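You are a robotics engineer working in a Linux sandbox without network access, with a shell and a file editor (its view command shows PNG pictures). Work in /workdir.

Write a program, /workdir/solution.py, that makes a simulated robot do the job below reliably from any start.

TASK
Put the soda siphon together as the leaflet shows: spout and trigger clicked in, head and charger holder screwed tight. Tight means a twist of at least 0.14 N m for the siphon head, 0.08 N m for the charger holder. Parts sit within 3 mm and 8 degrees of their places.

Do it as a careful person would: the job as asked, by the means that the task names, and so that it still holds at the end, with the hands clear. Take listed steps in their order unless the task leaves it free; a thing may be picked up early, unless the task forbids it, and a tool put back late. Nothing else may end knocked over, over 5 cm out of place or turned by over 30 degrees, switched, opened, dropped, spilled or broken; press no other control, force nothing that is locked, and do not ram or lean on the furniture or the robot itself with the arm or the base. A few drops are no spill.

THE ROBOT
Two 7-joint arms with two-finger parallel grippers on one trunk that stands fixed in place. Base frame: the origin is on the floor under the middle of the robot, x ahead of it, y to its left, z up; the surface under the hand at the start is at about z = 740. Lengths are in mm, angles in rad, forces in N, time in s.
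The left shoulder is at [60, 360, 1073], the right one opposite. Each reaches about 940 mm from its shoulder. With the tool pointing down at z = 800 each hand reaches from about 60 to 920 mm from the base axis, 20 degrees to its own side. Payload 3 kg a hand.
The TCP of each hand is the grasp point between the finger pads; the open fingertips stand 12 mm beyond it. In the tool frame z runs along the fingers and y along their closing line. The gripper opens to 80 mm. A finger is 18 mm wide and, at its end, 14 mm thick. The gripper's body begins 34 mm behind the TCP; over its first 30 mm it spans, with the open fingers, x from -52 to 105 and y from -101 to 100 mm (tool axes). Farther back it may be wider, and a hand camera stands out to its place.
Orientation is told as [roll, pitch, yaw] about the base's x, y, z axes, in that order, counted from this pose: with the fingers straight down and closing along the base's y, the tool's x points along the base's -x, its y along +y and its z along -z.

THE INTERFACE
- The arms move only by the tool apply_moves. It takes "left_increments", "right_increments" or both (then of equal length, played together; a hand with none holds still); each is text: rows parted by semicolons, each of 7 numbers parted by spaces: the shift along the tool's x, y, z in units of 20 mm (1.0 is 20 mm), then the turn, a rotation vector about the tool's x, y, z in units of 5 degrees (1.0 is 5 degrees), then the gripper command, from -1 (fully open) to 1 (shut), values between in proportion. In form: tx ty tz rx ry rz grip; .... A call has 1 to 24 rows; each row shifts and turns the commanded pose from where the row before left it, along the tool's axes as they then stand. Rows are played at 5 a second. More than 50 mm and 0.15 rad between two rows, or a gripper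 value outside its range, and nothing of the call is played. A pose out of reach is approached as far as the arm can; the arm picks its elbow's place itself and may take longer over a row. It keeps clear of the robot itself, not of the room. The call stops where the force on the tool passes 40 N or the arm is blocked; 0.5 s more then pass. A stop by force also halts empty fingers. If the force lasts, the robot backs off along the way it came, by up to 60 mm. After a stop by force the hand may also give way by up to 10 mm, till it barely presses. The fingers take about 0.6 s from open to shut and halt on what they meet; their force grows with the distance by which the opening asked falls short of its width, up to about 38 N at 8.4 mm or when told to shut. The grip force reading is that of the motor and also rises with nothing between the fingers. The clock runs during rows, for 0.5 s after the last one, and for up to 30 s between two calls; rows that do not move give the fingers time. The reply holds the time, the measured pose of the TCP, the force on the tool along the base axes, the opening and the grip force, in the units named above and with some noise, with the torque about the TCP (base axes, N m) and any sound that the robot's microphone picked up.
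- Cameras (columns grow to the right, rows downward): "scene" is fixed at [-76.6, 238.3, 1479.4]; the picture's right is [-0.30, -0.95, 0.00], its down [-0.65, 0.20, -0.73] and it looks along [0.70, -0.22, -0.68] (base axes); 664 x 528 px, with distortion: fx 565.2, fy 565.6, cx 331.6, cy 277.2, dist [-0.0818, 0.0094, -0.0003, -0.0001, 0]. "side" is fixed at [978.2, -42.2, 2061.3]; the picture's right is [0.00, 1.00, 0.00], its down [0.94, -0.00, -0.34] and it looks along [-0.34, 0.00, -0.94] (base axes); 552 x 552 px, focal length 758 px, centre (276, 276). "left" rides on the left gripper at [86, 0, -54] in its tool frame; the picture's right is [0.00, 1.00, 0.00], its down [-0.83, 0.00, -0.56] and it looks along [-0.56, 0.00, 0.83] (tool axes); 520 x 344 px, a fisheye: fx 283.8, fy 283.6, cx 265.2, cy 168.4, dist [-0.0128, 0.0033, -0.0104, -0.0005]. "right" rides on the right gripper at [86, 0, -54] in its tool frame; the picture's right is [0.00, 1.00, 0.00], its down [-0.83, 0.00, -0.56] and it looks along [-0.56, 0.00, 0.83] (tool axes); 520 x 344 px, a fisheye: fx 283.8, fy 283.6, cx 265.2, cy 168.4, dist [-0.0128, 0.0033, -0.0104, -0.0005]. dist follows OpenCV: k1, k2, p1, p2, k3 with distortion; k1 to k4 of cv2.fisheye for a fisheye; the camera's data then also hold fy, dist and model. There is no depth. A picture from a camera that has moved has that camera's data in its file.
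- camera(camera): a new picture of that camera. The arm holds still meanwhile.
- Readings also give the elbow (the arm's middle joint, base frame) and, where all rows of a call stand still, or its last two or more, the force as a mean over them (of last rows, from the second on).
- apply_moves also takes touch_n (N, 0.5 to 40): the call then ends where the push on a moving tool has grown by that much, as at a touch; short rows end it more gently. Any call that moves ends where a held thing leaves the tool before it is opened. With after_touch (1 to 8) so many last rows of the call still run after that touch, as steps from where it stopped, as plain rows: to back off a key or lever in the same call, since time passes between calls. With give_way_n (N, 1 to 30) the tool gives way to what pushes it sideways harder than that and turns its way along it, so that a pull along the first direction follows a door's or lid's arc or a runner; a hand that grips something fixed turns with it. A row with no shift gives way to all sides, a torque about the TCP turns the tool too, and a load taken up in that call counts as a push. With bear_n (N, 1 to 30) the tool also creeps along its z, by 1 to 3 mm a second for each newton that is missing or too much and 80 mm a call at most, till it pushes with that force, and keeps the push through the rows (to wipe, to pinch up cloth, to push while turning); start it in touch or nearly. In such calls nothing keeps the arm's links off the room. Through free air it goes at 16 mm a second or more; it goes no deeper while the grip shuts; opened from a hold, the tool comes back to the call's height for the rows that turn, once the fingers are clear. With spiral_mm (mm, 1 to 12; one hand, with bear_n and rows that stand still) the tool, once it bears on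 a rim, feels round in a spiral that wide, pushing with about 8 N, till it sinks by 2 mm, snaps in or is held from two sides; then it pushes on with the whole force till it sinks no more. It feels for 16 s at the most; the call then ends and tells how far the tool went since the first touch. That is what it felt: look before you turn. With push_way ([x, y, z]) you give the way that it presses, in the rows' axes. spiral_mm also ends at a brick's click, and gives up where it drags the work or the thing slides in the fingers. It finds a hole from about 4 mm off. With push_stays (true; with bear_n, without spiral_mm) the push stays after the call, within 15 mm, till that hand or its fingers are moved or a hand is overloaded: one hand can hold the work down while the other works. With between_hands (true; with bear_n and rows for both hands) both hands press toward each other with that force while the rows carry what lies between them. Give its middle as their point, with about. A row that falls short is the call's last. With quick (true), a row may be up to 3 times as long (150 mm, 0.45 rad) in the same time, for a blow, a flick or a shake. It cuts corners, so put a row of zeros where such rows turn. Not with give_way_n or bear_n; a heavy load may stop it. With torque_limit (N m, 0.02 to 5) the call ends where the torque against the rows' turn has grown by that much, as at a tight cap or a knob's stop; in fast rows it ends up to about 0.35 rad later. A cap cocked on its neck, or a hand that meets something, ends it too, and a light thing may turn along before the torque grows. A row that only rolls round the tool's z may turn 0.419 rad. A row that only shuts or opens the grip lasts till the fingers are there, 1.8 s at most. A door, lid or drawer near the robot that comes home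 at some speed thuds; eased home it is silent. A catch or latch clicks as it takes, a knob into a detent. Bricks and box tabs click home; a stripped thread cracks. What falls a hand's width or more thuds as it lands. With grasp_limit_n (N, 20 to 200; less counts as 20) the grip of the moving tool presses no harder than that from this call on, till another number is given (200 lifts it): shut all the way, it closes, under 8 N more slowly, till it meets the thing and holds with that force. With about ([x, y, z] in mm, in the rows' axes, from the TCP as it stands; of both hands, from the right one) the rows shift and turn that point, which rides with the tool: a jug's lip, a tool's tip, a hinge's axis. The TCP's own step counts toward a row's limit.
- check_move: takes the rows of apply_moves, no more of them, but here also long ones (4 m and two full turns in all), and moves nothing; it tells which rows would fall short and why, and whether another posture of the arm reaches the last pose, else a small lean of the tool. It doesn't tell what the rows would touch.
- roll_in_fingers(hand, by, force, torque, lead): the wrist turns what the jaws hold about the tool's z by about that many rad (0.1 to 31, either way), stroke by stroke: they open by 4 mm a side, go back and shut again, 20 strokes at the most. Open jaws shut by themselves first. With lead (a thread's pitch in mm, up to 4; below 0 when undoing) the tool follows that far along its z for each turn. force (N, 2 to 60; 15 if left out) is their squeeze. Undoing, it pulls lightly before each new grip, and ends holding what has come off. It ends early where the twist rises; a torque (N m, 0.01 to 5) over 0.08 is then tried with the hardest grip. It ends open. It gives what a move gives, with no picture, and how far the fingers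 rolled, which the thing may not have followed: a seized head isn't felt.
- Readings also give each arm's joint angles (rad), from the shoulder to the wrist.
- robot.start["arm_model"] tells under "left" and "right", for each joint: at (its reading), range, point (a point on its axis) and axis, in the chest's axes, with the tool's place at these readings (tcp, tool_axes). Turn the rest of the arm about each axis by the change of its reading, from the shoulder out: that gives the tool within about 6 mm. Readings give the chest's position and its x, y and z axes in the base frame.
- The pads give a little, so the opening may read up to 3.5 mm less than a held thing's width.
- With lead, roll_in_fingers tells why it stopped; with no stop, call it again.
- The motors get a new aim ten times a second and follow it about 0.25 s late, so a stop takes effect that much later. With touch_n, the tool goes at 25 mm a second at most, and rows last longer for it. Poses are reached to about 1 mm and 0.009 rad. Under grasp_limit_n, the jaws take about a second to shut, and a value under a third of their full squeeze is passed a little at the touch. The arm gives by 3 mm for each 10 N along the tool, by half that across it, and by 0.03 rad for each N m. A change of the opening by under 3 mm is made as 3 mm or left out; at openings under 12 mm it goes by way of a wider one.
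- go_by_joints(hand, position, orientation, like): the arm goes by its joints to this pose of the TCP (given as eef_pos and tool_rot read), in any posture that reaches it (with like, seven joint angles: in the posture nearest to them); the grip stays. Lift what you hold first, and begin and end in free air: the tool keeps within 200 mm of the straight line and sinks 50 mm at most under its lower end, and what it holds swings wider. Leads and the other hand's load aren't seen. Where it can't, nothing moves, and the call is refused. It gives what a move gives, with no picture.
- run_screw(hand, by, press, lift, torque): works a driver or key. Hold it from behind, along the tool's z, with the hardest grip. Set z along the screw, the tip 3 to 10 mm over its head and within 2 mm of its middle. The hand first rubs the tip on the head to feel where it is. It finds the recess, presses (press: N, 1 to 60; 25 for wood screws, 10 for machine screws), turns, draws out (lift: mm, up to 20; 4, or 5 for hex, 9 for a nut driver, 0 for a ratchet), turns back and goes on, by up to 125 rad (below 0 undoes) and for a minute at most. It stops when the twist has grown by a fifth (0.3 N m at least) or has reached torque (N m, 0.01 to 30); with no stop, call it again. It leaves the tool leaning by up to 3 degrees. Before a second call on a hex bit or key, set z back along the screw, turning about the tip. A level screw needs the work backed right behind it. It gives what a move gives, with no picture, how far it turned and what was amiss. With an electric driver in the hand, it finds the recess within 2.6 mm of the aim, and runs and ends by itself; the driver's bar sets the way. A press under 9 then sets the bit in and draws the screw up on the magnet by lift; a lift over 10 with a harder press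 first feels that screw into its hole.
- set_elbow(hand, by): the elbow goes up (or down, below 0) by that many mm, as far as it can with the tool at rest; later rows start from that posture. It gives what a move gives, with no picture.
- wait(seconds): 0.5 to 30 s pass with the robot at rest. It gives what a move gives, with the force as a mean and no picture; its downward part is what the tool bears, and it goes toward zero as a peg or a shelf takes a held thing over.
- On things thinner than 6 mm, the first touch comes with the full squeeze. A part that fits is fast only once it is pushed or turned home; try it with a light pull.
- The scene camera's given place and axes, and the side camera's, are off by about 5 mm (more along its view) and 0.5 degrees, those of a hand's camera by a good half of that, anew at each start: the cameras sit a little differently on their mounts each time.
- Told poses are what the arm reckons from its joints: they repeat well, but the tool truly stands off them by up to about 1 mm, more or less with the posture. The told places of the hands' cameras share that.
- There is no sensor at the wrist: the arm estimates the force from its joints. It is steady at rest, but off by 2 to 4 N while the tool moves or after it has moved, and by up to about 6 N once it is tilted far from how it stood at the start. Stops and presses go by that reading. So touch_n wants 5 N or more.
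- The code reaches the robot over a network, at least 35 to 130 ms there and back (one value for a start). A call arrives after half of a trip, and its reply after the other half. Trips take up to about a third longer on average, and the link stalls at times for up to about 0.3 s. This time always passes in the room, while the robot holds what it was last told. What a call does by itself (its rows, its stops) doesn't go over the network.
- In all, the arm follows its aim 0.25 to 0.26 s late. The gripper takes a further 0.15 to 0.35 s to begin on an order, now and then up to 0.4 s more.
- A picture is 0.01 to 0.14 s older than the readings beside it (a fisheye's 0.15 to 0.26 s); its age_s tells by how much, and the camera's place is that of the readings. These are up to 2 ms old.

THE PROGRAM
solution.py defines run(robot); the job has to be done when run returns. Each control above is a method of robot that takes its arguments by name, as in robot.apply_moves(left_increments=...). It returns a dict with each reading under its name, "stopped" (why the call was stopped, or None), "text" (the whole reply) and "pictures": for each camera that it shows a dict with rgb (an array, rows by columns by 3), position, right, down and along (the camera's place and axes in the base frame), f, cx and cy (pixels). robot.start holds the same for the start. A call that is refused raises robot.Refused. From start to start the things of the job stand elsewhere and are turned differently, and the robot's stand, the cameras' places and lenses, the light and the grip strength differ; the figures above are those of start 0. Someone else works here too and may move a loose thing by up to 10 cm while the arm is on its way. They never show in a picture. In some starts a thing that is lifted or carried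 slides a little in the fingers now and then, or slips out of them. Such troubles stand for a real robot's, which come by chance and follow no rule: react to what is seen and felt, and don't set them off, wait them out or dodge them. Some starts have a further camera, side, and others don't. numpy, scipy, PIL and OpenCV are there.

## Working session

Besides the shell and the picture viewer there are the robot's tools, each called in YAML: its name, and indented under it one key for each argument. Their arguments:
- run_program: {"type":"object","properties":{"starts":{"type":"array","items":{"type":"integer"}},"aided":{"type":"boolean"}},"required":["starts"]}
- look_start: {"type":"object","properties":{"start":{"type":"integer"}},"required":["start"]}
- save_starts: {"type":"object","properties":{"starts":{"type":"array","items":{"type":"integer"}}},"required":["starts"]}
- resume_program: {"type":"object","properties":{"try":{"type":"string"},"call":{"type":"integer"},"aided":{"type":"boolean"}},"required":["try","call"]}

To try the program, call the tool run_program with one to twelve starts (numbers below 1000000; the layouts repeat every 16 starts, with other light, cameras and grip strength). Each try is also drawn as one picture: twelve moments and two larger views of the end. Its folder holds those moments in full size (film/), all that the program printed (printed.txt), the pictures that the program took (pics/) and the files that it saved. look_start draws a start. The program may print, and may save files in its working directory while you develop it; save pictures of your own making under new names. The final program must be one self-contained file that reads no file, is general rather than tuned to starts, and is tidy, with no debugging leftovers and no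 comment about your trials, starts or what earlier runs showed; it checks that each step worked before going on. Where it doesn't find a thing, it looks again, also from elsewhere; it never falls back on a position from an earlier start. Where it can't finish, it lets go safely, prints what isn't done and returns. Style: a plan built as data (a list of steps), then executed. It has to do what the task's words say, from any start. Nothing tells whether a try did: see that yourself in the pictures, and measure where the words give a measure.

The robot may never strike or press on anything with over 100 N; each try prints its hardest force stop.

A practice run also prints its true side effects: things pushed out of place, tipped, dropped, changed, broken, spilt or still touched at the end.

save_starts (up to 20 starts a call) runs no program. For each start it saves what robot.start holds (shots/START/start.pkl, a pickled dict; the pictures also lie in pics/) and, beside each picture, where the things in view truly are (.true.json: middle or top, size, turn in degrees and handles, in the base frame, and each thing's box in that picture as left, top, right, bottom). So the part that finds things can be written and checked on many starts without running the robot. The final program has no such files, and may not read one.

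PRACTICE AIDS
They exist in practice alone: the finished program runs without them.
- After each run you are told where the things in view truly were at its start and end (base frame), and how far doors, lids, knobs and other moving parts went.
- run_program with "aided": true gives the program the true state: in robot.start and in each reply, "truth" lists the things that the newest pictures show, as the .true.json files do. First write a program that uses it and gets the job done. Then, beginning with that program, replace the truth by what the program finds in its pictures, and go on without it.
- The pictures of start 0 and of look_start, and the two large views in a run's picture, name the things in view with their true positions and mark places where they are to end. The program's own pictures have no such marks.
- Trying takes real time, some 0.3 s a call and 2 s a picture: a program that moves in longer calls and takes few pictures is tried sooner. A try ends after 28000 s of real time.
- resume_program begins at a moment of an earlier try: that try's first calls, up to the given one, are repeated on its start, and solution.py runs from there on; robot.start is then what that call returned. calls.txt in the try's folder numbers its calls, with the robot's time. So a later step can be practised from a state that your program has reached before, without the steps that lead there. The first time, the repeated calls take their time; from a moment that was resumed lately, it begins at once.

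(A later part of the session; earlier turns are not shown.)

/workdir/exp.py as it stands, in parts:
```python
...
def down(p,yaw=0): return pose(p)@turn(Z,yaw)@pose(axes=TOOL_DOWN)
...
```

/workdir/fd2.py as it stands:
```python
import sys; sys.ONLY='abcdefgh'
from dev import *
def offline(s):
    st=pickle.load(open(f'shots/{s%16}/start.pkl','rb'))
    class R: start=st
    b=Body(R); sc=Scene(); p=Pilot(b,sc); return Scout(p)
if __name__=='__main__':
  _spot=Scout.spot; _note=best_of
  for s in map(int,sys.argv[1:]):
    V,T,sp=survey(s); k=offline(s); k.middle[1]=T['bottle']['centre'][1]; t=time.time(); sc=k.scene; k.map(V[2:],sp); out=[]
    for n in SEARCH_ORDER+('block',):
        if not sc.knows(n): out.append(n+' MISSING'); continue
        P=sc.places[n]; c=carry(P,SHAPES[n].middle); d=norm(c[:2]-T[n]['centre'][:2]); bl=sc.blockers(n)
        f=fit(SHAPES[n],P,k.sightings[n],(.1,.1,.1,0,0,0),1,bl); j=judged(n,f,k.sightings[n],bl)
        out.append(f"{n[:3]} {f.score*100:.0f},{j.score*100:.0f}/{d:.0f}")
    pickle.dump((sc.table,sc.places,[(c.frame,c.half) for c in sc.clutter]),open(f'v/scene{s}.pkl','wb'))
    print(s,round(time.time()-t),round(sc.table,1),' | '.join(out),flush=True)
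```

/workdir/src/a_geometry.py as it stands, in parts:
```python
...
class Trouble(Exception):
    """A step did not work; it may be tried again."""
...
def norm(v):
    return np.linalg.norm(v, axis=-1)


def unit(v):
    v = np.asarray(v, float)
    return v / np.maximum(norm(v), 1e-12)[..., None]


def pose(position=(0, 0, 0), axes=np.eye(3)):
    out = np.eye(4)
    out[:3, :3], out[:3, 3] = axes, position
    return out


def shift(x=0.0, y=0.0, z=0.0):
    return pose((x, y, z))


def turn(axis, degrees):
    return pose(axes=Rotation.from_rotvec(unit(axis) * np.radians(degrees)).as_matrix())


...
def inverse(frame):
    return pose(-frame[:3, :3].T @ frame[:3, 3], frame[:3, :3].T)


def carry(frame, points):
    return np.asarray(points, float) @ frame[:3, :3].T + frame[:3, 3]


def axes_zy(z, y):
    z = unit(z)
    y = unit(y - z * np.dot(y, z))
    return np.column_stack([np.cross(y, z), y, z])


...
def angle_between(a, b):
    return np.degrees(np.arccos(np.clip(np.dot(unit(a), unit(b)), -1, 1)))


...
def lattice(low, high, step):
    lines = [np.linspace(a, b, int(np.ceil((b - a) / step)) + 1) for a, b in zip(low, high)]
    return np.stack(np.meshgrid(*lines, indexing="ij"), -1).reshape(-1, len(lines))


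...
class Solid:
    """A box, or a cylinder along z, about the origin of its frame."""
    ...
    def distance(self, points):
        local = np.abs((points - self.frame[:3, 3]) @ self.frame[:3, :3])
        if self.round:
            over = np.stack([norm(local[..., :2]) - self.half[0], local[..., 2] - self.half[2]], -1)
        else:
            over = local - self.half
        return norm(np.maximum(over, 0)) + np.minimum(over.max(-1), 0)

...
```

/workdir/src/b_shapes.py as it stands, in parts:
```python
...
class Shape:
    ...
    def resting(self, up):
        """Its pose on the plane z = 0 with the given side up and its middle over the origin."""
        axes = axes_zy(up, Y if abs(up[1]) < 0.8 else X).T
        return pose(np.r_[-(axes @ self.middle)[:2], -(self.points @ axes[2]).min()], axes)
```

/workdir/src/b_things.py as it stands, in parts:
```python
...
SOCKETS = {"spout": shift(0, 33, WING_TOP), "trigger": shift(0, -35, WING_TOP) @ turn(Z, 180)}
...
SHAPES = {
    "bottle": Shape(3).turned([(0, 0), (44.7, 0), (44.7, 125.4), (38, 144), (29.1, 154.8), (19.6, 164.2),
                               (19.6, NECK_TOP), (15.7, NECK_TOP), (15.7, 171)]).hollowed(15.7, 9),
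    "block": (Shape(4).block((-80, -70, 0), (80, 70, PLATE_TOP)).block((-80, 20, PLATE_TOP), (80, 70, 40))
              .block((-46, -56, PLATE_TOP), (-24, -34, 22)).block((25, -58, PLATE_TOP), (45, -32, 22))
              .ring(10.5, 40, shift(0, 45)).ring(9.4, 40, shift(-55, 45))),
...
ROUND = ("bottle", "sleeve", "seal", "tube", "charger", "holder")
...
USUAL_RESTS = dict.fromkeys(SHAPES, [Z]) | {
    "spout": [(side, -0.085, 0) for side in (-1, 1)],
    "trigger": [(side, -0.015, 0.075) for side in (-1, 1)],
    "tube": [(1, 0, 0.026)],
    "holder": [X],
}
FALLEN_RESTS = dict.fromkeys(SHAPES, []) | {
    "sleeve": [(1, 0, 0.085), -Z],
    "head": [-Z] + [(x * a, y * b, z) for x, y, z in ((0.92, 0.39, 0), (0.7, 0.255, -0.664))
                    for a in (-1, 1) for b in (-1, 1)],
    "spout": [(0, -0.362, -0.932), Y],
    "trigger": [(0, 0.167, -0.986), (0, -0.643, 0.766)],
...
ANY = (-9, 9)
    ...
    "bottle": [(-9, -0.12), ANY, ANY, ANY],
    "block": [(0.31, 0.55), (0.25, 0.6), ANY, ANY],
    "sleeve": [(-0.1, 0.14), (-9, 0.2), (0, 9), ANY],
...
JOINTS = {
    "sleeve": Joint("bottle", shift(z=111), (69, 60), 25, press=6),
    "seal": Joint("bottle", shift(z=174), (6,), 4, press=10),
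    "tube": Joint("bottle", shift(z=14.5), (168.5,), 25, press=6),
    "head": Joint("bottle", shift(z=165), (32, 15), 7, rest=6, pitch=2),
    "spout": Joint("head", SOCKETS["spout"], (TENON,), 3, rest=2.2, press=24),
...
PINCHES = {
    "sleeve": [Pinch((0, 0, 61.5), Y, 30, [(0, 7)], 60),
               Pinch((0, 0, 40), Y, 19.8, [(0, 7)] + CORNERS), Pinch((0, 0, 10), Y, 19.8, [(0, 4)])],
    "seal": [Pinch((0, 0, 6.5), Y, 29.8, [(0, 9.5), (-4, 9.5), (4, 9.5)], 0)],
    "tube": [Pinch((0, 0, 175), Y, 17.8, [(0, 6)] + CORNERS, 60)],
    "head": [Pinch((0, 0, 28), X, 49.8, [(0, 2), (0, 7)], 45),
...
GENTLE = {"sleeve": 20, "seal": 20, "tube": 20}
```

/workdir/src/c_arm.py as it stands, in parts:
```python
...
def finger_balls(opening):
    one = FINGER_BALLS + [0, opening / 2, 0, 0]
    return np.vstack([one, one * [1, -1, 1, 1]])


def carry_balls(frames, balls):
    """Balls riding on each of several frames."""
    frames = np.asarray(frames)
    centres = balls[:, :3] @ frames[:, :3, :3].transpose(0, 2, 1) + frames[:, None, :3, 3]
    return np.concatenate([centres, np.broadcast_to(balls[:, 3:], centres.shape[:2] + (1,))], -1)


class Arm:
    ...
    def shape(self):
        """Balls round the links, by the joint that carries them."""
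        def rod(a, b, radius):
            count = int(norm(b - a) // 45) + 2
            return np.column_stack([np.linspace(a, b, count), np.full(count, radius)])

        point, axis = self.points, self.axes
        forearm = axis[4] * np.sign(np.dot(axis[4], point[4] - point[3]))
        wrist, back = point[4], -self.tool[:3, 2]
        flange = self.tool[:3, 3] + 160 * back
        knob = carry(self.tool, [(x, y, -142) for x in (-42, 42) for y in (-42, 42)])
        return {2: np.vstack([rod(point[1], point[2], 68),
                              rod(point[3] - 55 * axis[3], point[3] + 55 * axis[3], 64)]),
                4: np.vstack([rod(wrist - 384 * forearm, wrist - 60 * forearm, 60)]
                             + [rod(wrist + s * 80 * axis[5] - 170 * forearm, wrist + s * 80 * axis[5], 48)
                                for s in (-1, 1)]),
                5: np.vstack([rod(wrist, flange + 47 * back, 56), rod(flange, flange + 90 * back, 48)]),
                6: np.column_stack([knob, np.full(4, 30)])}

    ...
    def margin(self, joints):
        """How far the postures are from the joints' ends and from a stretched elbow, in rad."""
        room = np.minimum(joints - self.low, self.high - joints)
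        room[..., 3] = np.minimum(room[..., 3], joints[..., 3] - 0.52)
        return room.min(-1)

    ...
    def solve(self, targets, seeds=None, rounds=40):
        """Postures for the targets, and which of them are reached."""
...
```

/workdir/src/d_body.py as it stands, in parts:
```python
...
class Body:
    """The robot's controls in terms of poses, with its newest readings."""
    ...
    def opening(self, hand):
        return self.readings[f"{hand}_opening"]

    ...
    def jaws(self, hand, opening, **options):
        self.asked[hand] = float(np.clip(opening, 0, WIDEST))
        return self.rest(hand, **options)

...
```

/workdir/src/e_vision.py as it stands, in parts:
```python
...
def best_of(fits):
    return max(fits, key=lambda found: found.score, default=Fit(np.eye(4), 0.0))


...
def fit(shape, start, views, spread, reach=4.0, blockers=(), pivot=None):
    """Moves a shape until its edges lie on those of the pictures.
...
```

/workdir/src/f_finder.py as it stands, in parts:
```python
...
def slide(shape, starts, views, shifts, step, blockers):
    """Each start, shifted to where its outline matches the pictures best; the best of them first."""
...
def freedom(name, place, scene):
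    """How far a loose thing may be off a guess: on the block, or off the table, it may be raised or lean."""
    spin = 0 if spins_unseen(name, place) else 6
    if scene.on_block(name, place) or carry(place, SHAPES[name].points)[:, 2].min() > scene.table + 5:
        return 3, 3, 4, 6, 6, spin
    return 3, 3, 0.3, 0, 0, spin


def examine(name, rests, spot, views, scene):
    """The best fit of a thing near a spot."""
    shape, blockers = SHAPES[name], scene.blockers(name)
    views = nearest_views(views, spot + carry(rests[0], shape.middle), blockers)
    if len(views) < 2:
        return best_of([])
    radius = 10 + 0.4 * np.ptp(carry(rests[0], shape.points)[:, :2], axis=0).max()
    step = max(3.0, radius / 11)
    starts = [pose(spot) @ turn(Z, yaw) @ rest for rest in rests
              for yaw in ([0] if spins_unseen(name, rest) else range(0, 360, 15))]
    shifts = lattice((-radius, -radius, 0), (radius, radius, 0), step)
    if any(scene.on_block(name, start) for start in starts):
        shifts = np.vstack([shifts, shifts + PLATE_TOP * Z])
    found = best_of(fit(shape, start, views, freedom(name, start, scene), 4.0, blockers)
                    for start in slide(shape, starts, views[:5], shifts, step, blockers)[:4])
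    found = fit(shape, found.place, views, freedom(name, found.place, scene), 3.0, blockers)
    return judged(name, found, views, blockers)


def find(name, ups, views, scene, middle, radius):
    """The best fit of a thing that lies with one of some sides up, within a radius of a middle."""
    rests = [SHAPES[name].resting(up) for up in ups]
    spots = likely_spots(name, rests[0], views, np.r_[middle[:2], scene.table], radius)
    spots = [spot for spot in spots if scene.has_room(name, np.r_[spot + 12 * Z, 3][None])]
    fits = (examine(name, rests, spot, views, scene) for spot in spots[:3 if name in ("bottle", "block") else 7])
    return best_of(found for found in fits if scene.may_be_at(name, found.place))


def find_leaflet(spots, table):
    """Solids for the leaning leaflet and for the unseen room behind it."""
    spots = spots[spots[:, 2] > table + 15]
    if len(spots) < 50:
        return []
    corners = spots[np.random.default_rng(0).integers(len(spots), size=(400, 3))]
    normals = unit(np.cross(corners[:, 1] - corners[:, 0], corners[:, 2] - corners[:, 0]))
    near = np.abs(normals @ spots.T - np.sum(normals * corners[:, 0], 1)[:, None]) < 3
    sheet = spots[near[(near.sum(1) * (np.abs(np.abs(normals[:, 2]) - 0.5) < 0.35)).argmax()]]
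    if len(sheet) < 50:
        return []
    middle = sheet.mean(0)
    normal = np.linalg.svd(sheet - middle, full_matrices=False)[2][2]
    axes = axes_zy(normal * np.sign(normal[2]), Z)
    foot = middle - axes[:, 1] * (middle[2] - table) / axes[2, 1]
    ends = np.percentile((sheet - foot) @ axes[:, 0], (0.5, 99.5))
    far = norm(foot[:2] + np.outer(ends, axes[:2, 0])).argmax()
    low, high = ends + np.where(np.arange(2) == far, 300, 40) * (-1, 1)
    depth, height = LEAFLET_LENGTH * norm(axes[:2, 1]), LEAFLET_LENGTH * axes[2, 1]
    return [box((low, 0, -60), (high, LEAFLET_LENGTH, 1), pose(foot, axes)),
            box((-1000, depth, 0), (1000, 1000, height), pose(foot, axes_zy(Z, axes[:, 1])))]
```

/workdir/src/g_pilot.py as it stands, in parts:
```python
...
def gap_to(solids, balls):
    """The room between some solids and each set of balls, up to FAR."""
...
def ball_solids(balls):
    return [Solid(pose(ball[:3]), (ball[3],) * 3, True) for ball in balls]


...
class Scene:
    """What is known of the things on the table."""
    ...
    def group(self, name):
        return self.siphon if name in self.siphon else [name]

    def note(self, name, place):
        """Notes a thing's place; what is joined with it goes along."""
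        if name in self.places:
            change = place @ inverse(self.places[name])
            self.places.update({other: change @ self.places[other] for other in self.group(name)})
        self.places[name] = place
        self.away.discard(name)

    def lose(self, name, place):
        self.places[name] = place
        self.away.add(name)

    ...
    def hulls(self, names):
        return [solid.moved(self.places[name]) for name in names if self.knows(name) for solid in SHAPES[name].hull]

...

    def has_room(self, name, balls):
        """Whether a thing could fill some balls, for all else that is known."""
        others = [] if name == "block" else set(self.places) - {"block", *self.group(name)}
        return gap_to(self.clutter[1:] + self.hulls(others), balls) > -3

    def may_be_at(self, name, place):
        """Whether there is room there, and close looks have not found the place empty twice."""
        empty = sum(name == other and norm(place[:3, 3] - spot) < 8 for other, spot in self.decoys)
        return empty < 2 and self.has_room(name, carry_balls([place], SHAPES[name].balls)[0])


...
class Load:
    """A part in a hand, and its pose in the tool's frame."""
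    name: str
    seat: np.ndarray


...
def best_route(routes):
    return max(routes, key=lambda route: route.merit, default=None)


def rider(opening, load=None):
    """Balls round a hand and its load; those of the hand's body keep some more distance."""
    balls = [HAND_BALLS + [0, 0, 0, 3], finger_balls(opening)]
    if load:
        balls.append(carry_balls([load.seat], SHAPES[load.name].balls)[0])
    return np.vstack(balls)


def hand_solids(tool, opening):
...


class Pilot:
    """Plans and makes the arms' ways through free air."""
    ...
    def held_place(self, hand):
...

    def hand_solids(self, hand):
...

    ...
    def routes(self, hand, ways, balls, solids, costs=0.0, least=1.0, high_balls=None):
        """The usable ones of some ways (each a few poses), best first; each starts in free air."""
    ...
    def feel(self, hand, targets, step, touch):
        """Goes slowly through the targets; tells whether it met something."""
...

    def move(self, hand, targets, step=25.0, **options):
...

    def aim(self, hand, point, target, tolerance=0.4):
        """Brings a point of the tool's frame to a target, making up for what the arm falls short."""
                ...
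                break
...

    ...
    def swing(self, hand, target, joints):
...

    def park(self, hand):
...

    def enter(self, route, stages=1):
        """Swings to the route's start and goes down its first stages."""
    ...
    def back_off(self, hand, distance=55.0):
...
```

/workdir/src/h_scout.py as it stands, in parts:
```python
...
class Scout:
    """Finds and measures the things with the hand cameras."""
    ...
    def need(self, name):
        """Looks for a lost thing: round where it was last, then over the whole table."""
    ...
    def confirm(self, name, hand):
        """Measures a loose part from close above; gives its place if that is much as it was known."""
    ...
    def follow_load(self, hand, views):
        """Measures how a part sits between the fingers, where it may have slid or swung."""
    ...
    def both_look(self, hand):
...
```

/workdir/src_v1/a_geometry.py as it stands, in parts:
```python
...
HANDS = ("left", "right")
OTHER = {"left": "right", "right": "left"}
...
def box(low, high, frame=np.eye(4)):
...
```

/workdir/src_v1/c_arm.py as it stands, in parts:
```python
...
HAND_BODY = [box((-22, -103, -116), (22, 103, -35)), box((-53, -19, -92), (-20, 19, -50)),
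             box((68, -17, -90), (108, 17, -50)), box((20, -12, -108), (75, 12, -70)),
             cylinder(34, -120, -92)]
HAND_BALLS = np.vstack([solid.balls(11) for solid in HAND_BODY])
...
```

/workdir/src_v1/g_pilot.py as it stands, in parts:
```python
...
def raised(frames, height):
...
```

View /workdir/v/lean1.png

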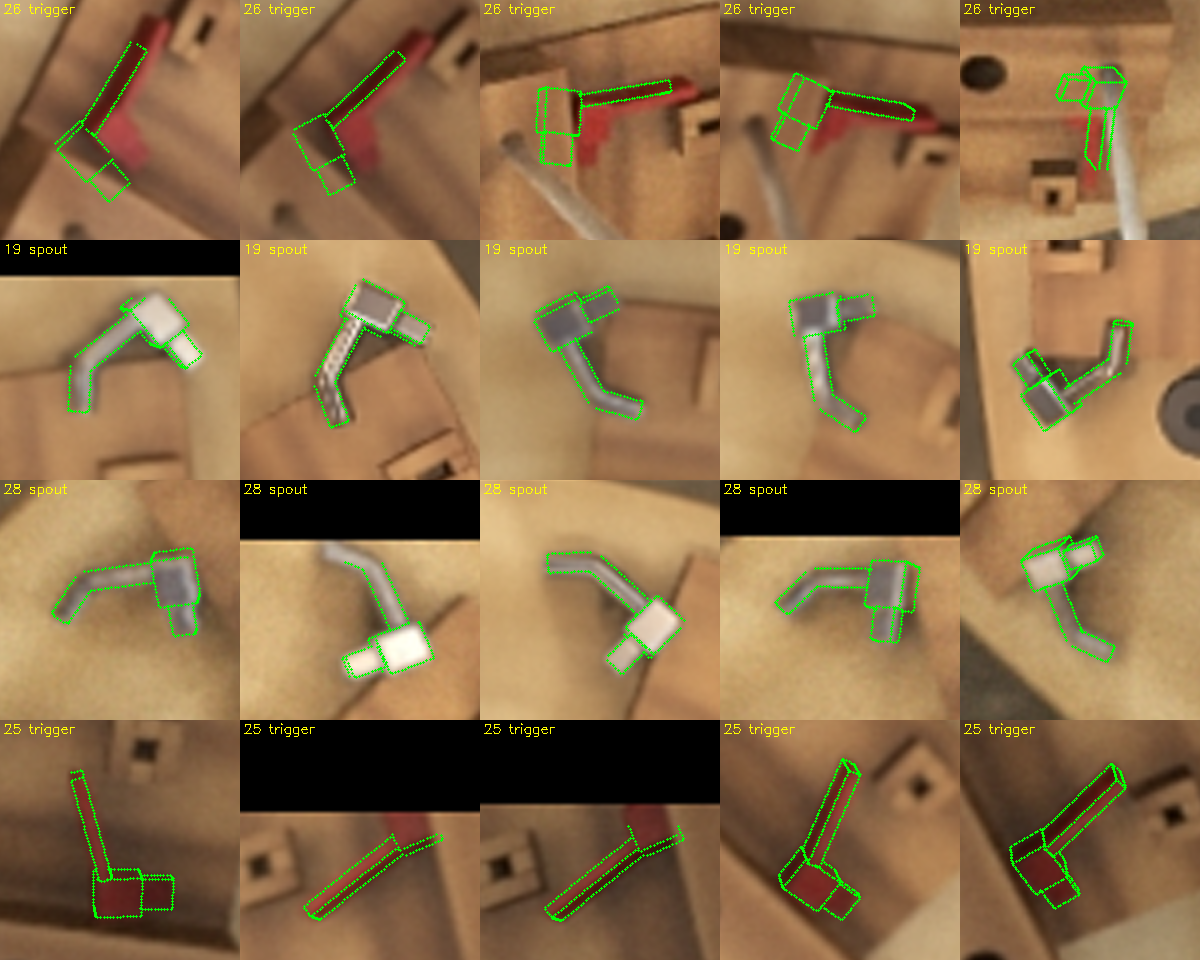

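```bash
cd /workdir && python3 - <<'E'
def sub(f,a,b,n=1):
    s=open(f).read(); assert a in s,(f,a); open(f,'w').write(s.replace(a,b,n))
sub('src/b_things.py','"block": [(0.31, 0.55), (0.25, 0.6), ANY, ANY]','"block": [(0.26, 0.55), (0.25, 0.6), ANY, ANY]')
sub('src/g_pilot.py','''    def has_room(self, name, balls):
        """Whether a thing could fill some balls, for all else that is known."""
        others = [] if name == "block" else set(self.places) - {"block", *self.group(name)}
        return gap_to(self.clutter[1:] + self.hulls(others), balls) > -3
''','''    def has_room(self, name, balls, without=()):
        """Whether a thing could fill some balls, for all else that is known."""
        others = set(self.places) - {*without, *self.group(name)}
        return name == "block" or gap_to(self.clutter[1:] + self.hulls(others), balls) > -3
''')
sub('src/g_pilot.py','''        return empty < 2 and self.has_room(name, carry_balls([place], SHAPES[name].balls)[0])''',
'''        balls = carry_balls([place], SHAPES[name].balls)[0]
        return empty < 2 and self.has_room(name, balls, ["block"] * (name == "tube"))''')
sub('src/f_finder.py','''    found = best_of(fit(shape, start, views, freedom(name, start, scene), 4.0, blockers)
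                    for start in slide(shape, starts, views[:5], shifts, step, blockers)[:4])
    found = fit(shape, found.place, views, freedom(name, found.place, scene), 3.0, blockers)
''','''    fits = (fit(shape, start, views, freedom(name, start, scene), 4.0, blockers)
            for start in slide(shape, starts, views[:5], shifts, step, blockers)[:4])
    found = best_of(found for found in fits if scene.may_be_at(name, found.place))
    if found.score > 0:
        found = fit(shape, found.place, views, freedom(name, found.place, scene), 3.0, blockers)
''')
sub('src/f_finder.py','''scene.has_room(name, np.r_[spot + 12 * Z, 3][None])]
    fits = (examine(name, rests, spot, views, scene) for spot in spots[:3 if name in ("bottle", "block") else 7])
    return best_of(found for found in fits if scene.may_be_at(name, found.place))''','''scene.has_room(name, np.r_[spot + 12 * Z, 3][None], ["block"])]
    return best_of(examine(name, rests, spot, views, scene) for spot in spots[:4 if name == "bottle" else 7])''')
E
cat > src/i_porter.py <<'E'


# ---------------------------------------------------------------- grips, and getting a part into the right one

CLEARANCE = 13.0
HOVER = 65.0
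HANDOVER_COST, DETOUR_COST = 6.0, 14.0


@dataclass
class Grip:
    """A pose of the tool in a part's frame. Grips of one kind differ by a turn about a round part's axis."""
    pose: np.ndarray
    width: float
    final: bool
    kind: int
    cost: float

    @property
    def span(self):
        return self.width + CLEARANCE


@cache
def grips(name):
    """All grips with which a hand fits round a part."""
    found, kinds = [], itertools.count()
    for pinch in PINCHES[name]:
        balls = np.vstack([HAND_BALLS, finger_balls(pinch.width + 2),
                           finger_balls(pinch.width + CLEARANCE) - [0, 0, 20, 0]])
        sides = (1,) if name in ROUND else (1, -1)
        for (rank, (x, z)), side, tilt in itertools.product(enumerate(pinch.pads), sides, range(-180, 180, 15)):
            axes = axes_zy(X if pinch.line[2] else -Z, side * pinch.line)
            frame = pose(pinch.point, axes) @ turn(Y, tilt) @ shift(-x, 0, -z)
            if gap_to(SHAPES[name].hull, carry_balls([frame], balls))[0] > 0:
                kind, final = next(kinds), abs(tilt) <= pinch.lean
                found += [Grip(turn(Z, spin) @ frame, pinch.width, final, kind, 0.5 * rank + final * abs(tilt) / 20)
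                          for spin in (range(0, 360, 15) if name in ROUND else [0])]
    return found


class Porter:
    """Takes parts up, passes them from hand to hand and sets them down."""

    def __init__(self, scout):
        self.scout, self.pilot, self.body, self.scene = scout, scout.pilot, scout.body, scout.scene

    def floors(self, name, tools, width):
        """For tools that hold a part at its place: how far above it the fingers or the part itself stop."""
        heights = np.arange(JOINTS[name].rest, JOINTS[name].loose + 0.1, 0.5)
        fingers = carry_balls(tools, np.vstack([finger_balls(width), finger_balls(width + CLEARANCE)]))
        solids = self.scene.hulls(self.scene.siphon)
        floors = np.full(len(tools), np.nan)
        for height in heights:
            left = np.flatnonzero(np.isnan(floors))
            floors[left[gap_to(solids, fingers[left] + [0, 0, height, 0]) > 0.45]] = height
        return floors

    def way_in(self, hand, name, seat, width):
        """The best route on which a hand can put in a part that it holds so."""
        home, arms = self.scene.home(name), self.body.arms
        homes = np.array([home @ turn(Z, spin) for spin in ([0] if name in SOCKETS else range(0, 360, 15))])
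        tools = homes @ inverse(seat)
        floors = self.floors(name, tools, width)
        if not (usable := np.isfinite(floors)).any():
            return None
        homes, tools, floors = homes[usable], tools[usable], floors[usable]
        farther = max((home[:3, 3] - arm.shoulder for arm in arms.values()), key=norm)
        costs = 4 * np.abs(homes[:, :3, 0] @ unit(farther)) * (name == "head") * (norm(farther) > 650)
        ways = np.stack([raised(tools, JOINTS[name].mouths[0] + 22), raised(tools, floors)], 1)
        span = width + CLEARANCE
        return best_route(self.pilot.routes(hand, ways, rider(span), self.scene.solids([name]), costs, 0.4,
                                            rider(span, Load(name, seat, width))))

    def ways_to(self, hand, name):
        """The best route to a loose part for each kind of grip, with that grip."""
        place, solids, found = self.scene.places[name], self.scene.solids([name]), {}
        for width in {pinch.width for pinch in PINCHES[name]}:
            choice = [grip for grip in grips(name) if grip.width == width and place[2, :3] @ grip.pose[:3, 2] < -0.6]
            if not choice:
                continue
            tools = place @ np.array([grip.pose for grip in choice])
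            costs = np.degrees(np.arccos(np.minimum(-tools[:, 2, 2], 1))) / 20 + 8 * np.abs(tools[:, 2, 1])
            for route in self.pilot.routes(hand, np.stack([tools @ shift(z=-HOVER), tools], 1), rider(width + CLEARANCE),
                                           solids, costs + [grip.cost for grip in choice], 0.5):
                found.setdefault(choice[route.index].kind, (route, choice[route.index]))
        return list(found.values())

    def takeover(self, name, given, width, worth):
        """The best grip with which a hand can take a part from the other's grip; worth rates it for putting in."""
        choice = [grip for grip in grips(name) if grip.final and np.isfinite(worth(grip))]
        if not choice:
            return None, -np.inf
        balls = rider(choice[0].span)
        balls = np.vstack([balls, balls - [0, 0, 30, 0]])
        solids = hand_solids(given, width) + hand_solids(given, width + CLEARANCE)[len(HAND_BODY):]
        gaps = gap_to(solids, carry_balls([grip.pose for grip in choice], balls))
        return max(((grip, worth(grip) + 2 * np.log(min(gap, 6) / 6) - grip.cost)
                    for grip, gap in zip(choice, gaps) if gap > 2), key=lambda pair: pair[1], default=(None, -np.inf))

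    def plan_pick(self, name):
        """Chooses a route and a grip, and what is to follow: putting in, a handover or a move on the table."""
        worths = {}

        def worth(hand, grip):
            if (hand, grip.kind) not in worths:
                route = self.way_in(hand, name, inverse(grip.pose), grip.width) if grip.final else None
                worths[hand, grip.kind] = route.merit if route else -np.inf
            return worths[hand, grip.kind]

        best, best_merit = None, -np.inf
        options = sorted((option for hand in HANDS for option in self.ways_to(hand, name)), key=lambda o: -o[0].merit)
        for route, grip in options:
            if route.merit <= best_merit:
                break
            sequels = [(worth(route.hand, grip), True, None), (-DETOUR_COST - 8, False, None)]
            if route.merit - HANDOVER_COST > max(best_merit, route.merit + sequels[0][0]):
                taken, merit = self.takeover(name, grip.pose, grip.width, lambda g: worth(OTHER[route.hand], g))
                sequels.append((merit - HANDOVER_COST, True, taken))
            merit, *sequel = max(sequels, key=lambda sequel: sequel[0])
            if route.merit + merit > best_merit:
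                best, best_merit = (route, grip, *sequel), route.merit + merit
        if not best:
            self.scene.away.add(name)
            raise Trouble(f"no hand can get at the {name}")
        return best

    def shut(self, hand, name, width):
        """Shuts the fingers; tells whether they have met something of that width."""
        self.body.jaws(hand, 0, grasp_limit_n=GENTLE.get(name, 200))
        return -4.5 < self.body.opening(hand) - width < 3 and self.body.opening(hand) > 2

    def reach_to(self, hand, target):
        """Brings open fingers round a part, along their own direction."""
        near = target @ shift(z=-18)
        met = self.pilot.feel(hand, [near], 10, 10)
        if not met:
            self.pilot.aim(hand, (0, 0, 0), near[:3, 3], 0.6)
            met = self.pilot.feel(hand, [target], 3, 7)
        if met and norm(self.body.tool(hand)[:3, 3] - target[:3, 3]) > 2.5:
            self.pilot.back_off(hand, 40)
            raise Trouble(f"the {hand} hand met something on its way to a grip")

    def pick(self, name, route, grip):
        hand = route.hand
        self.pilot.park(OTHER[hand])
        self.body.asked[hand] = grip.span
        self.pilot.enter(route)
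        target = self.scout.confirm(name, hand) @ grip.pose
        self.reach_to(hand, target)
        if not self.shut(hand, name, grip.width):
            self.body.jaws(hand, grip.span + 6)
            self.pilot.back_off(hand)
            raise Trouble(f"the {hand} hand missed the {name}")
        self.pilot.loads[hand] = Load(name, inverse(grip.pose), grip.width)
        self.scene.away.add(name)
        self.pilot.move(hand, [raised(target, 45)], 10)

    def let_go(self, hand):
        load, place = self.pilot.loads[hand], self.pilot.held_place(hand)
        self.pilot.loads[hand] = None
        self.scene.lose(load.name, place)
        self.body.jaws(hand, self.body.opening(hand) + CLEARANCE + 2)
        self.pilot.back_off(hand)

    def meeting(self, giver, taken):
        """The poses and postures in which one hand holds a part out and the other stands ready for it."""
        arms, taker, side = self.body.arms, OTHER[giver], np.sign(self.body.arms[giver].shoulder[1])
        spot = (470, np.clip(self.scout.ground[:, 1].mean(), -120, 200), self.scene.table + 450)
        parts = np.tile(pose(spot), (3000, 1, 1))
        parts[:, :3, :3] = Rotation.random(len(parts), np.random.default_rng(1)).as_matrix()
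        gives, takes = parts @ inverse(self.pilot.loads[giver].seat), parts @ taken.pose
        keep = ((side * gives[:, 1, 2] < -0.3) & (side * takes[:, 1, 2] > 0.3)
                & (np.maximum(gives[:, 2, 2], takes[:, 2, 2]) < 0.2))
        if not keep.any():
            raise Trouble("the hands cannot meet")
        gives, takes = gives[keep], takes[keep]
        readies = takes @ shift(z=-130)
        (give_joints, ok_a), (ready_joints, ok_b) = arms[giver].solve(gives), arms[taker].solve(readies)
        take_joints, ok_c = arms[taker].solve(takes, ready_joints)
        margins = np.min([arms[giver].margin(give_joints), arms[taker].margin(ready_joints),
                          arms[taker].margin(take_joints)], 0)
        merit = (np.minimum(margins, 0.5) - 0.3 * np.abs(gives[:, 2, 2] - takes[:, 2, 2])
                 - 0.2 * (np.abs(gives[:, 0, 2]) + np.abs(takes[:, 0, 2])))
        for k in sorted(np.flatnonzero(ok_a & ok_b & ok_c & (margins > 0.15)), key=lambda k: -merit[k]):
            giving, taking = arms[giver].balls(give_joints[k])[0], arms[taker].balls(take_joints[k])[0]
            if gap_to(ball_solids(giving), taking) > 20 and gap_to(self.scene.solids(), np.vstack([giving, taking])) > 20:
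                return gives[k], give_joints[k], readies[k], ready_joints[k]
        raise Trouble("the hands cannot meet")

    def hand_over(self, giver, taken):
        taker, load = OTHER[giver], self.pilot.loads[giver]
        give, give_joints, ready, ready_joints = self.meeting(giver, taken)
        self.pilot.swing(giver, give, give_joints)
        self.pilot.swing(taker, ready, ready_joints)
        self.pilot.exits[taker] = ready
        self.body.asked[taker] = taken.span
        self.pilot.move(taker, [ready @ shift(z=130 - HOVER)])
        self.scout.follow_load(giver, self.scout.both_look(giver))
        target = self.pilot.held_place(giver) @ taken.pose
        if gap_to(self.pilot.hand_solids(giver), carry_balls([target], rider(taken.span))[0]) < 0.5:
            raise Trouble(f"the {load.name} leaves no room for the {taker} hand")
        self.reach_to(taker, target)
        if not self.shut(taker, load.name, taken.width):
            self.body.jaws(taker, taken.span)
            raise Trouble(f"the {taker} hand missed the {load.name}")
        del self.pilot.exits[taker]
        self.pilot.loads.update({taker: Load(load.name, inverse(taken.pose), taken.width), giver: None})
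        self.body.jaws(giver, load.width + CLEARANCE)
        self.pilot.back_off(giver, 110)
        self.pilot.park(giver)

    def free_spots(self):
        """Places among the things, and so on the table, with room round them; the handiest first."""
        ground = self.scout.ground
        spots = lattice(ground.min(0), ground.max(0), 15)
        sides = ConvexHull(ground).equations
        spots = spots[(spots @ sides[:, :2].T + sides[:, 2]).max(1) < 0]
        spots = np.column_stack([spots, np.full(len(spots), self.scene.table)])
        room = np.min([solid.distance(spots + 10 * Z) for solid in self.scene.solids()], 0)
        reach = np.max([norm((spots - arm.shoulder)[:, :2]) for arm in self.body.arms.values()], 0)
        merit = np.minimum(room, 70) - 0.25 * np.maximum(reach - 720, 0)
        return [spots[k] for k in np.argsort(-merit) if room[k] > 25]

    def set_down(self, hand):
        """Sets a part down on a free place, as it lay or else as it can lie."""
        load, shape = self.pilot.loads[hand], SHAPES[self.pilot.loads[hand].name]
        span, solids = load.width + CLEARANCE + 2, self.scene.solids()
        ups = USUAL_RESTS[load.name] + FALLEN_RESTS[load.name] + [Z]
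        rests = [shape.resting(up) for up in ups]
        if load.name in ROUND:
            rests = [rest @ turn(Z, spin) for rest in rests for spin in range(0, 360, 15)]
        downs = [min((rest @ inverse(load.seat))[2, 2] + 0.75, 0) - 0.1 * abs((rest @ inverse(load.seat))[2, 1])
                 for rest in rests]
        rest = next((rest for rest in rests if level_grip(rest @ inverse(load.seat))), rests[int(np.argmin(downs))])
        balls = rider(span)
        sunk = self.scene.table + 1 - (balls[:, :3] @ (rest @ inverse(load.seat))[2, :3] - balls[:, 3]).min()
        for spot in self.free_spots()[:40:4]:
            tools = np.array([pose(spot) @ turn(Z, yaw) @ rest @ inverse(load.seat) for yaw in range(0, 360, 30)])
            tools = raised(tools, max(sunk - tools[0, 2, 3], 1.0))
            ways = np.stack([raised(tools, 30), tools], 1)
            if route := best_route(self.pilot.routes(hand, ways, rider(span, load), solids, least=5)):
                self.pilot.park(OTHER[hand])
                self.pilot.enter(route)
                self.pilot.feel(hand, [raised(route.poses[-1], -2)], 3, 6)
                self.let_go(hand)
                return
        raise Trouble(f"there is no place to set the {load.name} down")

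    def fetch(self, name):
        """Gets a part into a grip in which it can be put in; gives the route on which it is."""
        for _ in range(4):
            hand = next((hand for hand, load in self.pilot.loads.items() if load), None)
            if not hand:
                self.scout.need(name)
                route, grip, ready, taken = self.plan_pick(name)
                hand = route.hand
                self.pick(name, route, grip)
                if not ready:
                    self.set_down(hand)
                    continue
                if taken:
                    self.hand_over(hand, taken)
                    hand = OTHER[hand]
            load = self.pilot.loads[hand]
            if route := self.way_in(hand, name, load.seat, load.width):
                return route
            self.set_down(hand)
        raise Trouble(f"the {name} cannot be brought into a good grip")
E
python3 - <<'E'
def sub(f,a,b,n=1):
    s=open(f).read(); assert a in s,(f,a); open(f,'w').write(s.replace(a,b,n))
sub('/workdir/src/g_pilot.py','''    """A part in a hand, and its pose in the tool's frame."""
    name: str
    seat: np.ndarray
''','''    """A part in a hand, its pose in the tool's frame and its width between the fingers."""
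    name: str
    seat: np.ndarray
    width: float
''')
s=open('/workdir/src/i_porter.py').read()
a=s.index('    def set_down(self, hand):'); b=s.index('    def fetch(self, name):')
s=s[:a]+'''    def set_down(self, hand):
        """Sets a part down on a free place, in the rest that suits its grip best."""
        load = self.pilot.loads[hand]
        shape, balls = SHAPES[load.name], rider(load.width + CLEARANCE + 2, load)
        stances = []
        for rank, ups in enumerate((USUAL_RESTS[load.name], FALLEN_RESTS[load.name], [Z])):
            for up, spin in itertools.product(ups, range(0, 360, 15) if load.name in ROUND else [0]):
                tool = shape.resting(up) @ turn(Z, spin) @ inverse(load.seat)
                lift = 1 - (balls[:, :3] @ tool[2, :3] - balls[:, 3]).min() - tool[2, 3]
                stances.append((4 * rank + lift + tool[2, 2] + 100 * max(tool[2, 2] + 0.6, 0), raised(tool, lift)))
        stance = min(stances, key=lambda stance: stance[0])[1]
        for spot in self.free_spots()[:40:4]:
            tools = np.array([pose(spot) @ turn(Z, yaw) @ stance for yaw in range(0, 360, 30)])
            ways = np.stack([raised(tools, 30), tools], 1)
            if route := best_route(self.pilot.routes(hand, ways, balls, self.scene.solids(), least=4)):
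                self.pilot.park(OTHER[hand])
                self.pilot.enter(route)
                self.pilot.feel(hand, [raised(route.poses[-1], -2)], 3, 6)
                self.let_go(hand)
                return
        raise Trouble(f"there is no place to set the {load.name} down")

'''+s[b:]
open('/workdir/src/i_porter.py','w').write(s)
E
cat > pl1.py <<'E'
import sys; sys.ONLY='abcdefghi'
from dev import *
def offline(s):
    st=pickle.load(open(f'shots/{s%16}/start.pkl','rb'))
    class R: start=st
    b=Body(R); z,P,C=pickle.load(open(f'v/scene{s}.pkl','rb')); sc=Scene(z,P,clutter=[Solid(f,h) for f,h in C]); k=Scout(Pilot(b,sc))
    k.ground=np.vstack([carry(p,SHAPES[n].middle)[:2] for n,p in P.items()]); return Porter(k)
def tilt(T): return round(angle_between(T[:3,2],-Z))
if __name__=='__main__':
  if len(sys.argv)==1:
    for n in PINCHES: G=grips(n); print(n,len(G),len({g.kind for g in G}),len({g.kind for g in G if g.final}))
  for s in map(int,sys.argv[1:]):
    po=offline(s); sc=po.scene; out=[]; t=time.time()
    for n in JOINTS:
        try:
            r,g,ready,taken=po.plan_pick(n); h=r.hand; o=f'{n[:3]} {h[0]}{tilt(r.poses[-1])} {r.merit:.0f}'
            sc.away.add(n); po.pilot.loads[h]=Load(n,inverse(g.pose),g.width)
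            if taken: po.meeting(h,taken); o+=' H'
            po.pilot.loads[h]=None
            if taken: h=OTHER[h]; g=taken
            if ready:
                w=po.way_in(h,n,inverse(g.pose),g.width); o+=f' >{tilt(w.poses[-1])} {w.merit:.0f}'; P=w.poses[-1]@inverse(g.pose); P[2,3]=sc.home(n)[2,3]
            else: o+=f' MOVE w{g.width}'; P=sc.home(n)
        except Trouble as e: o=f'{n}: {e}'.upper(); P=sc.home(n)
        po.pilot.loads=dict.fromkeys(HANDS); sc.note(n,P); sc.siphon.append(n); out.append(o)
    print(s,round(time.time()-t),' | '.join(out),flush=True)
E
export OMP_NUM_THREADS=1; python3 fd2.py 26 16; python3 pl1.py; (python3 pl1.py 16 17 18 19 20 21 22 23 > v/o1.txt 2>&1 & python3 pl1.py 24 25 26 27 28 29 30 31 > v/o2.txt 2>&1; wait); cat v/o1.txt v/o2.txt
```

```text
26 70 740.0 bot 63,63/1 | tub 56,56/1 | hea 72,72/1 | hol 76,76/1 | sle 70,70/1 | sea 75,75/1 | tri 62,62/1 | spo 61,61/2 | cha 71,71/1 | blo 56,56/1
16 67 740.1 bot 66,66/1 | tub 64,64/1 | hea 77,77/1 | hol 81,81/1 | sle 67,67/1 | sea 77,77/1 | tri 69,69/1 | spo 59,59/2 | cha 80,80/1 | blo 53,53/1
sleeve 2544 106 9
seal 1728 72 3
tube 1224 51 27
head 180 180 28
spout 424 424 28
trigger 388 388 28
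charger 2016 84 36
holder 1368 57 18
16 25 sle l15 -3 >15 -3 | sea l0 -1 >0 -3 | tub l1 -1 >0 -3 | hea l0 -1 >0 0 | spo l10 -1 MOVE w28.4 | tri l4 -0 MOVE w11.6 | cha l45 -5 >45 0 | hol l15 -1 MOVE w29.6
17 22 sle l0 -0 >0 -3 | sea l0 0 >0 -3 | tub l1 -1 >0 -3 | hea l0 0 >0 -0 | spo l20 -1 MOVE w28.4 | tri l4 -9 MOVE w28.9 | cha l0 0 >0 0 | hol l0 -0 MOVE w29.6
18 25 sle l0 0 >0 -3 | sea l15 -6 MOVE w29.8 | tub l1 -1 >0 -3 | hea l15 -2 >15 0 | SPOUT: NO HAND CAN GET AT THE SPOUT | tri l5 -3 MOVE w11.6 | cha l0 -1 >0 0 | hol l15 -1 MOVE w29.6
19 15 sle l15 -7 >15 -3 | SEAL: NO HAND CAN GET AT THE SEAL | tub l0 -1 >0 -3 | hea l15 -2 >15 -0 | spo l3 -3 MOVE w28.4 | TRIGGER: NO HAND CAN GET AT THE TRIGGER | cha l45 -5 >45 0 | hol l45 -5 >45 -0
20 21 sle l0 0 >0 -3 | sea l0 -1 >0 -3 | tub l0 -1 >0 -3 | hea l0 0 >0 0 | spo l4 -3 MOVE w7.6 | tri l4 -4 MOVE w11.6 | cha l0 -1 >0 0 | hol l45 -4 >45 -0
21 36 sle r15 -2 >15 -3 | SEAL: NO HAND CAN GET AT THE SEAL | tub l0 -1 >0 -3 | hea l15 -2 >15 -0 | SPOUT: THE HANDS CANNOT MEET | TRIGGER: THE HANDS CANNOT MEET | cha r0 -1 >0 -1 | HOLDER: THE HANDS CANNOT MEET
22 21 sle l0 -0 >0 -3 | sea l15 -1 MOVE w29.8 | tub l0 -1 >0 -3 | hea l0 -0 >0 0 | SPOUT: NO HAND CAN GET AT THE SPOUT | tri l26 -6 MOVE w11.6 | cha l0 0 >0 0 | hol l0 0 MOVE w29.6
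23 24 sle r15 -2 >15 -3 | SEAL: NO HAND CAN GET AT THE SEAL | tub r0 -1 >0 -3 | hea l0 0 >0 -0 | SPOUT: NO HAND CAN GET AT THE SPOUT | TRIGGER: NO HAND CAN GET AT THE TRIGGER | cha l0 0 >0 0 | hol l45 -5 >45 -0
24 24 sle l15 -2 >15 -3 | sea l0 -0 >0 -3 | tub l0 -1 >0 -3 | hea l30 -5 >30 0 | spo l16 -3 MOVE w7.6 | tri l4 -2 MOVE w11.6 | cha l15 -2 >15 0 | hol l30 -9 >60 -0
25 22 sle l0 -0 >0 -3 | sea l0 -7 >0 -3 | tub l0 -1 >0 -3 | hea l0 -0 >0 0 | spo l5 -0 MOVE w28.4 | tri l13 -8 MOVE w28.9 | cha l0 0 >0 0 | hol l45 -8 >45 -0
26 39 sle r0 0 >0 -3 | sea r0 -6 >0 -3 | tub r0 -1 >0 -3 | hea r0 -0 >0 -0 | spo r5 -7 H >15 -1 | TRIGGER: NO HAND CAN GET AT THE TRIGGER | cha r0 0 >0 0 | hol r45 -5 >45 -0
27 19 sle l15 -2 >15 -3 | sea l0 -0 >0 -3 | tub l1 -1 >0 -3 | hea l30 -2 MOVE w13.4 | spo l10 -1 MOVE w28.4 | tri l4 -4 MOVE w28.9 | cha l15 -2 >15 0 | hol l30 -5 >60 -0
28 39 sle r30 -3 >30 -3 | SEAL: NO HAND CAN GET AT THE SEAL | tub l0 -1 >0 -3 | hea l45 -3 H >30 -0 | spo l4 -4 MOVE w28.4 | TRIGGER: NO HAND CAN GET AT THE TRIGGER | cha l45 -6 >45 0 | hol r30 -5 >60 -0
29 12 SLEEVE: NO HAND CAN GET AT THE SLEEVE | SEAL: NO HAND CAN GET AT THE SEAL | tub l0 -1 >0 -3 | hea l0 0 >0 -0 | SPOUT: NO HAND CAN GET AT THE SPOUT | tri l4 -3 MOVE w28.9 | cha l15 -2 >15 0 | HOLDER: NO HAND CAN GET AT THE HOLDER
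30 36 sle l0 -0 >0 -3 | SEAL: NO HAND CAN GET AT THE SEAL | tub l0 -1 >0 -3 | hea r45 -2 H >45 -0 | spo l5 -3 H >0 -2 | tri l6 -6 H >30 -2 | cha l15 -2 >15 0 | hol r30 -4 >60 -0
31 16 SLEEVE: NO HAND CAN GET AT THE SLEEVE | sea l0 -1 >0 -3 | tub l0 -1 >0 -3 | hea l45 -5 >45 -0 | spo l5 -0 MOVE w28.4 | tri l11 -3 MOVE w11.6 | cha l15 -1 >15 0 | hol l30 -2 MOVE w29.6
```

```bash
cd /workdir && python3 - <<'E'
def sub(f,a,b,n=1):
    s=open(f).read(); assert a in s,(f,a); open(f,'w').write(s.replace(a,b,n))
sub('src/f_finder.py','box((-1000, depth, 0), (1000, 1000, height), pose(foot, axes_zy(Z, axes[:, 1])))','box((low - 100, depth, 0), (high + 100, 1000, height), pose(foot, axes_zy(Z, axes[:, 1])))')
sub('src/c_arm.py','rod(point[1], point[2], 68)','rod((point[1] + point[2]) / 2, point[2], 68)')
E
cat > tmp1.py <<'E'
from fd2 import *
for s in range(16,32):
    z,P,C=pickle.load(open(f'v/scene{s}.pkl','rb')); sp=pickle.load(open(f'v/cal{s}.pkl','rb'))[2]
    pickle.dump((z,P,[(c.frame,c.half) for c in find_leaflet(sp,740)]),open(f'v/scene{s}.pkl','wb'))
E
export OMP_NUM_THREADS=1; python3 tmp1.py; (python3 pl1.py 16 17 18 19 20 21 22 23 > v/o1.txt 2>&1 & python3 pl1.py 24 25 26 27 28 29 30 31 > v/o2.txt 2>&1; wait); cat v/o1.txt v/o2.txt
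```

```text
16 52 sle l15 -3 >15 -3 | sea r0 0 >0 -3 | tub l1 -1 >0 -3 | hea l0 -1 >0 0 | spo l5 -3 H >0 -1 | tri l4 -0 H >0 -1 | cha r0 0 >0 0 | hol r45 -5 >45 -0
17 29 sle l0 -0 >0 -3 | sea l0 0 >0 -3 | tub l1 -1 >0 -3 | hea l0 0 >0 -0 | spo r20 -1 MOVE w28.4 | tri l4 -9 MOVE w28.9 | cha l0 0 >0 0 | hol l0 -0 H >0 -1
18 33 sle l0 0 >0 -3 | sea l15 -6 MOVE w29.8 | tub l1 -1 >0 -3 | hea l15 -2 >15 0 | SPOUT: NO HAND CAN GET AT THE SPOUT | tri l5 -3 H >0 -1 | cha r0 0 >0 0 | hol l15 -1 H >0 -0
19 36 sle r0 -0 >0 -3 | sea r30 -3 MOVE w29.8 | tub r0 -1 >0 -3 | hea l15 -2 >15 -0 | spo l3 -7 H >0 -1 | TRIGGER: NO HAND CAN GET AT THE TRIGGER | cha r0 -1 >0 0 | hol r45 -5 >45 -0
20 26 sle l0 0 >0 -3 | sea r0 0 >0 -3 | tub l0 -1 >0 -3 | hea l0 0 >0 0 | spo l4 -3 H >0 -1 | tri l4 -4 H >0 -1 | cha l0 -1 >0 0 | hol l45 -4 >45 -0
21 34 sle r15 -2 >15 -3 | SEAL: NO HAND CAN GET AT THE SEAL | tub l0 -1 >0 -3 | hea l15 -2 >15 -0 | spo l5 -4 H >0 -1 | tri l19 -3 H >0 -1 | cha r0 0 >0 0 | hol l0 -0 H >0 -0
22 31 sle l0 -0 >0 -3 | sea r0 -1 >0 -3 | tub l0 -1 >0 -3 | hea l0 -0 >0 0 | SPOUT: NO HAND CAN GET AT THE SPOUT | tri l26 -6 MOVE w11.6 | cha l0 0 >0 0 | hol l0 -0 H >0 -0
23 23 sle r15 -2 >15 -3 | SEAL: NO HAND CAN GET AT THE SEAL | tub r0 -1 >0 -3 | hea l0 0 >0 -0 | SPOUT: NO HAND CAN GET AT THE SPOUT | TRIGGER: NO HAND CAN GET AT THE TRIGGER | cha l0 0 >0 0 | hol l45 -5 >45 -0
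24 44 sle r15 -2 >15 -3 | sea l0 -0 >0 -3 | tub l0 -1 >0 -3 | hea r30 -4 >30 -0 | spo l16 -3 MOVE w7.6 | tri l4 -2 H >0 -1 | cha l15 -2 >15 0 | hol l45 -7 H >15 -0
25 35 sle l0 -0 >0 -3 | sea l0 -7 >0 -3 | tub r0 -1 >0 -3 | hea r0 0 >0 0 | spo l5 -2 H >0 -1 | tri l13 -8 MOVE w28.9 | cha l0 0 >0 0 | hol r45 -5 >45 -0
26 29 sle r0 0 >0 -3 | sea r0 -6 >0 -3 | tub r0 -1 >0 -3 | hea r0 -0 >0 -0 | spo r5 -7 H >15 -1 | TRIGGER: NO HAND CAN GET AT THE TRIGGER | cha r0 0 >0 0 | hol r45 -5 >45 -0
27 29 sle r15 -2 >15 -3 | sea l0 -0 >0 -3 | tub l1 -1 >0 -3 | hea l30 -2 H >45 -0 | spo l10 -1 MOVE w28.4 | tri l4 -4 MOVE w28.9 | cha l15 -2 >15 0 | hol l30 -5 >60 -0
28 30 sle r30 -3 >30 -3 | SEAL: NO HAND CAN GET AT THE SEAL | tub l0 -1 >0 -3 | hea l45 -3 H >30 -0 | spo l4 -4 MOVE w28.4 | TRIGGER: NO HAND CAN GET AT THE TRIGGER | cha l45 -6 >45 0 | hol r45 -5 >45 -0
29 16 SLEEVE: NO HAND CAN GET AT THE SLEEVE | SEAL: NO HAND CAN GET AT THE SEAL | tub r0 -1 >0 -3 | hea l0 0 >0 -0 | SPOUT: NO HAND CAN GET AT THE SPOUT | tri l4 -3 MOVE w28.9 | cha l15 -2 >15 0 | HOLDER: NO HAND CAN GET AT THE HOLDER
30 33 sle l0 -0 >0 -3 | SEAL: NO HAND CAN GET AT THE SEAL | tub l0 -1 >0 -3 | hea r45 -2 H >45 -0 | spo l5 -3 H >0 -2 | tri l6 -6 H >30 -2 | cha l15 -2 >15 0 | hol r30 -4 >60 -0
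31 36 sle r15 -3 >15 -3 | sea l0 -1 >0 -3 | tub l0 -1 >0 -3 | hea r45 -5 >45 -0 | spo l5 -2 H >0 -1 | tri r4 -4 H >0 -1 | cha r0 0 >0 0 | hol l45 -2 H >0 -0
```

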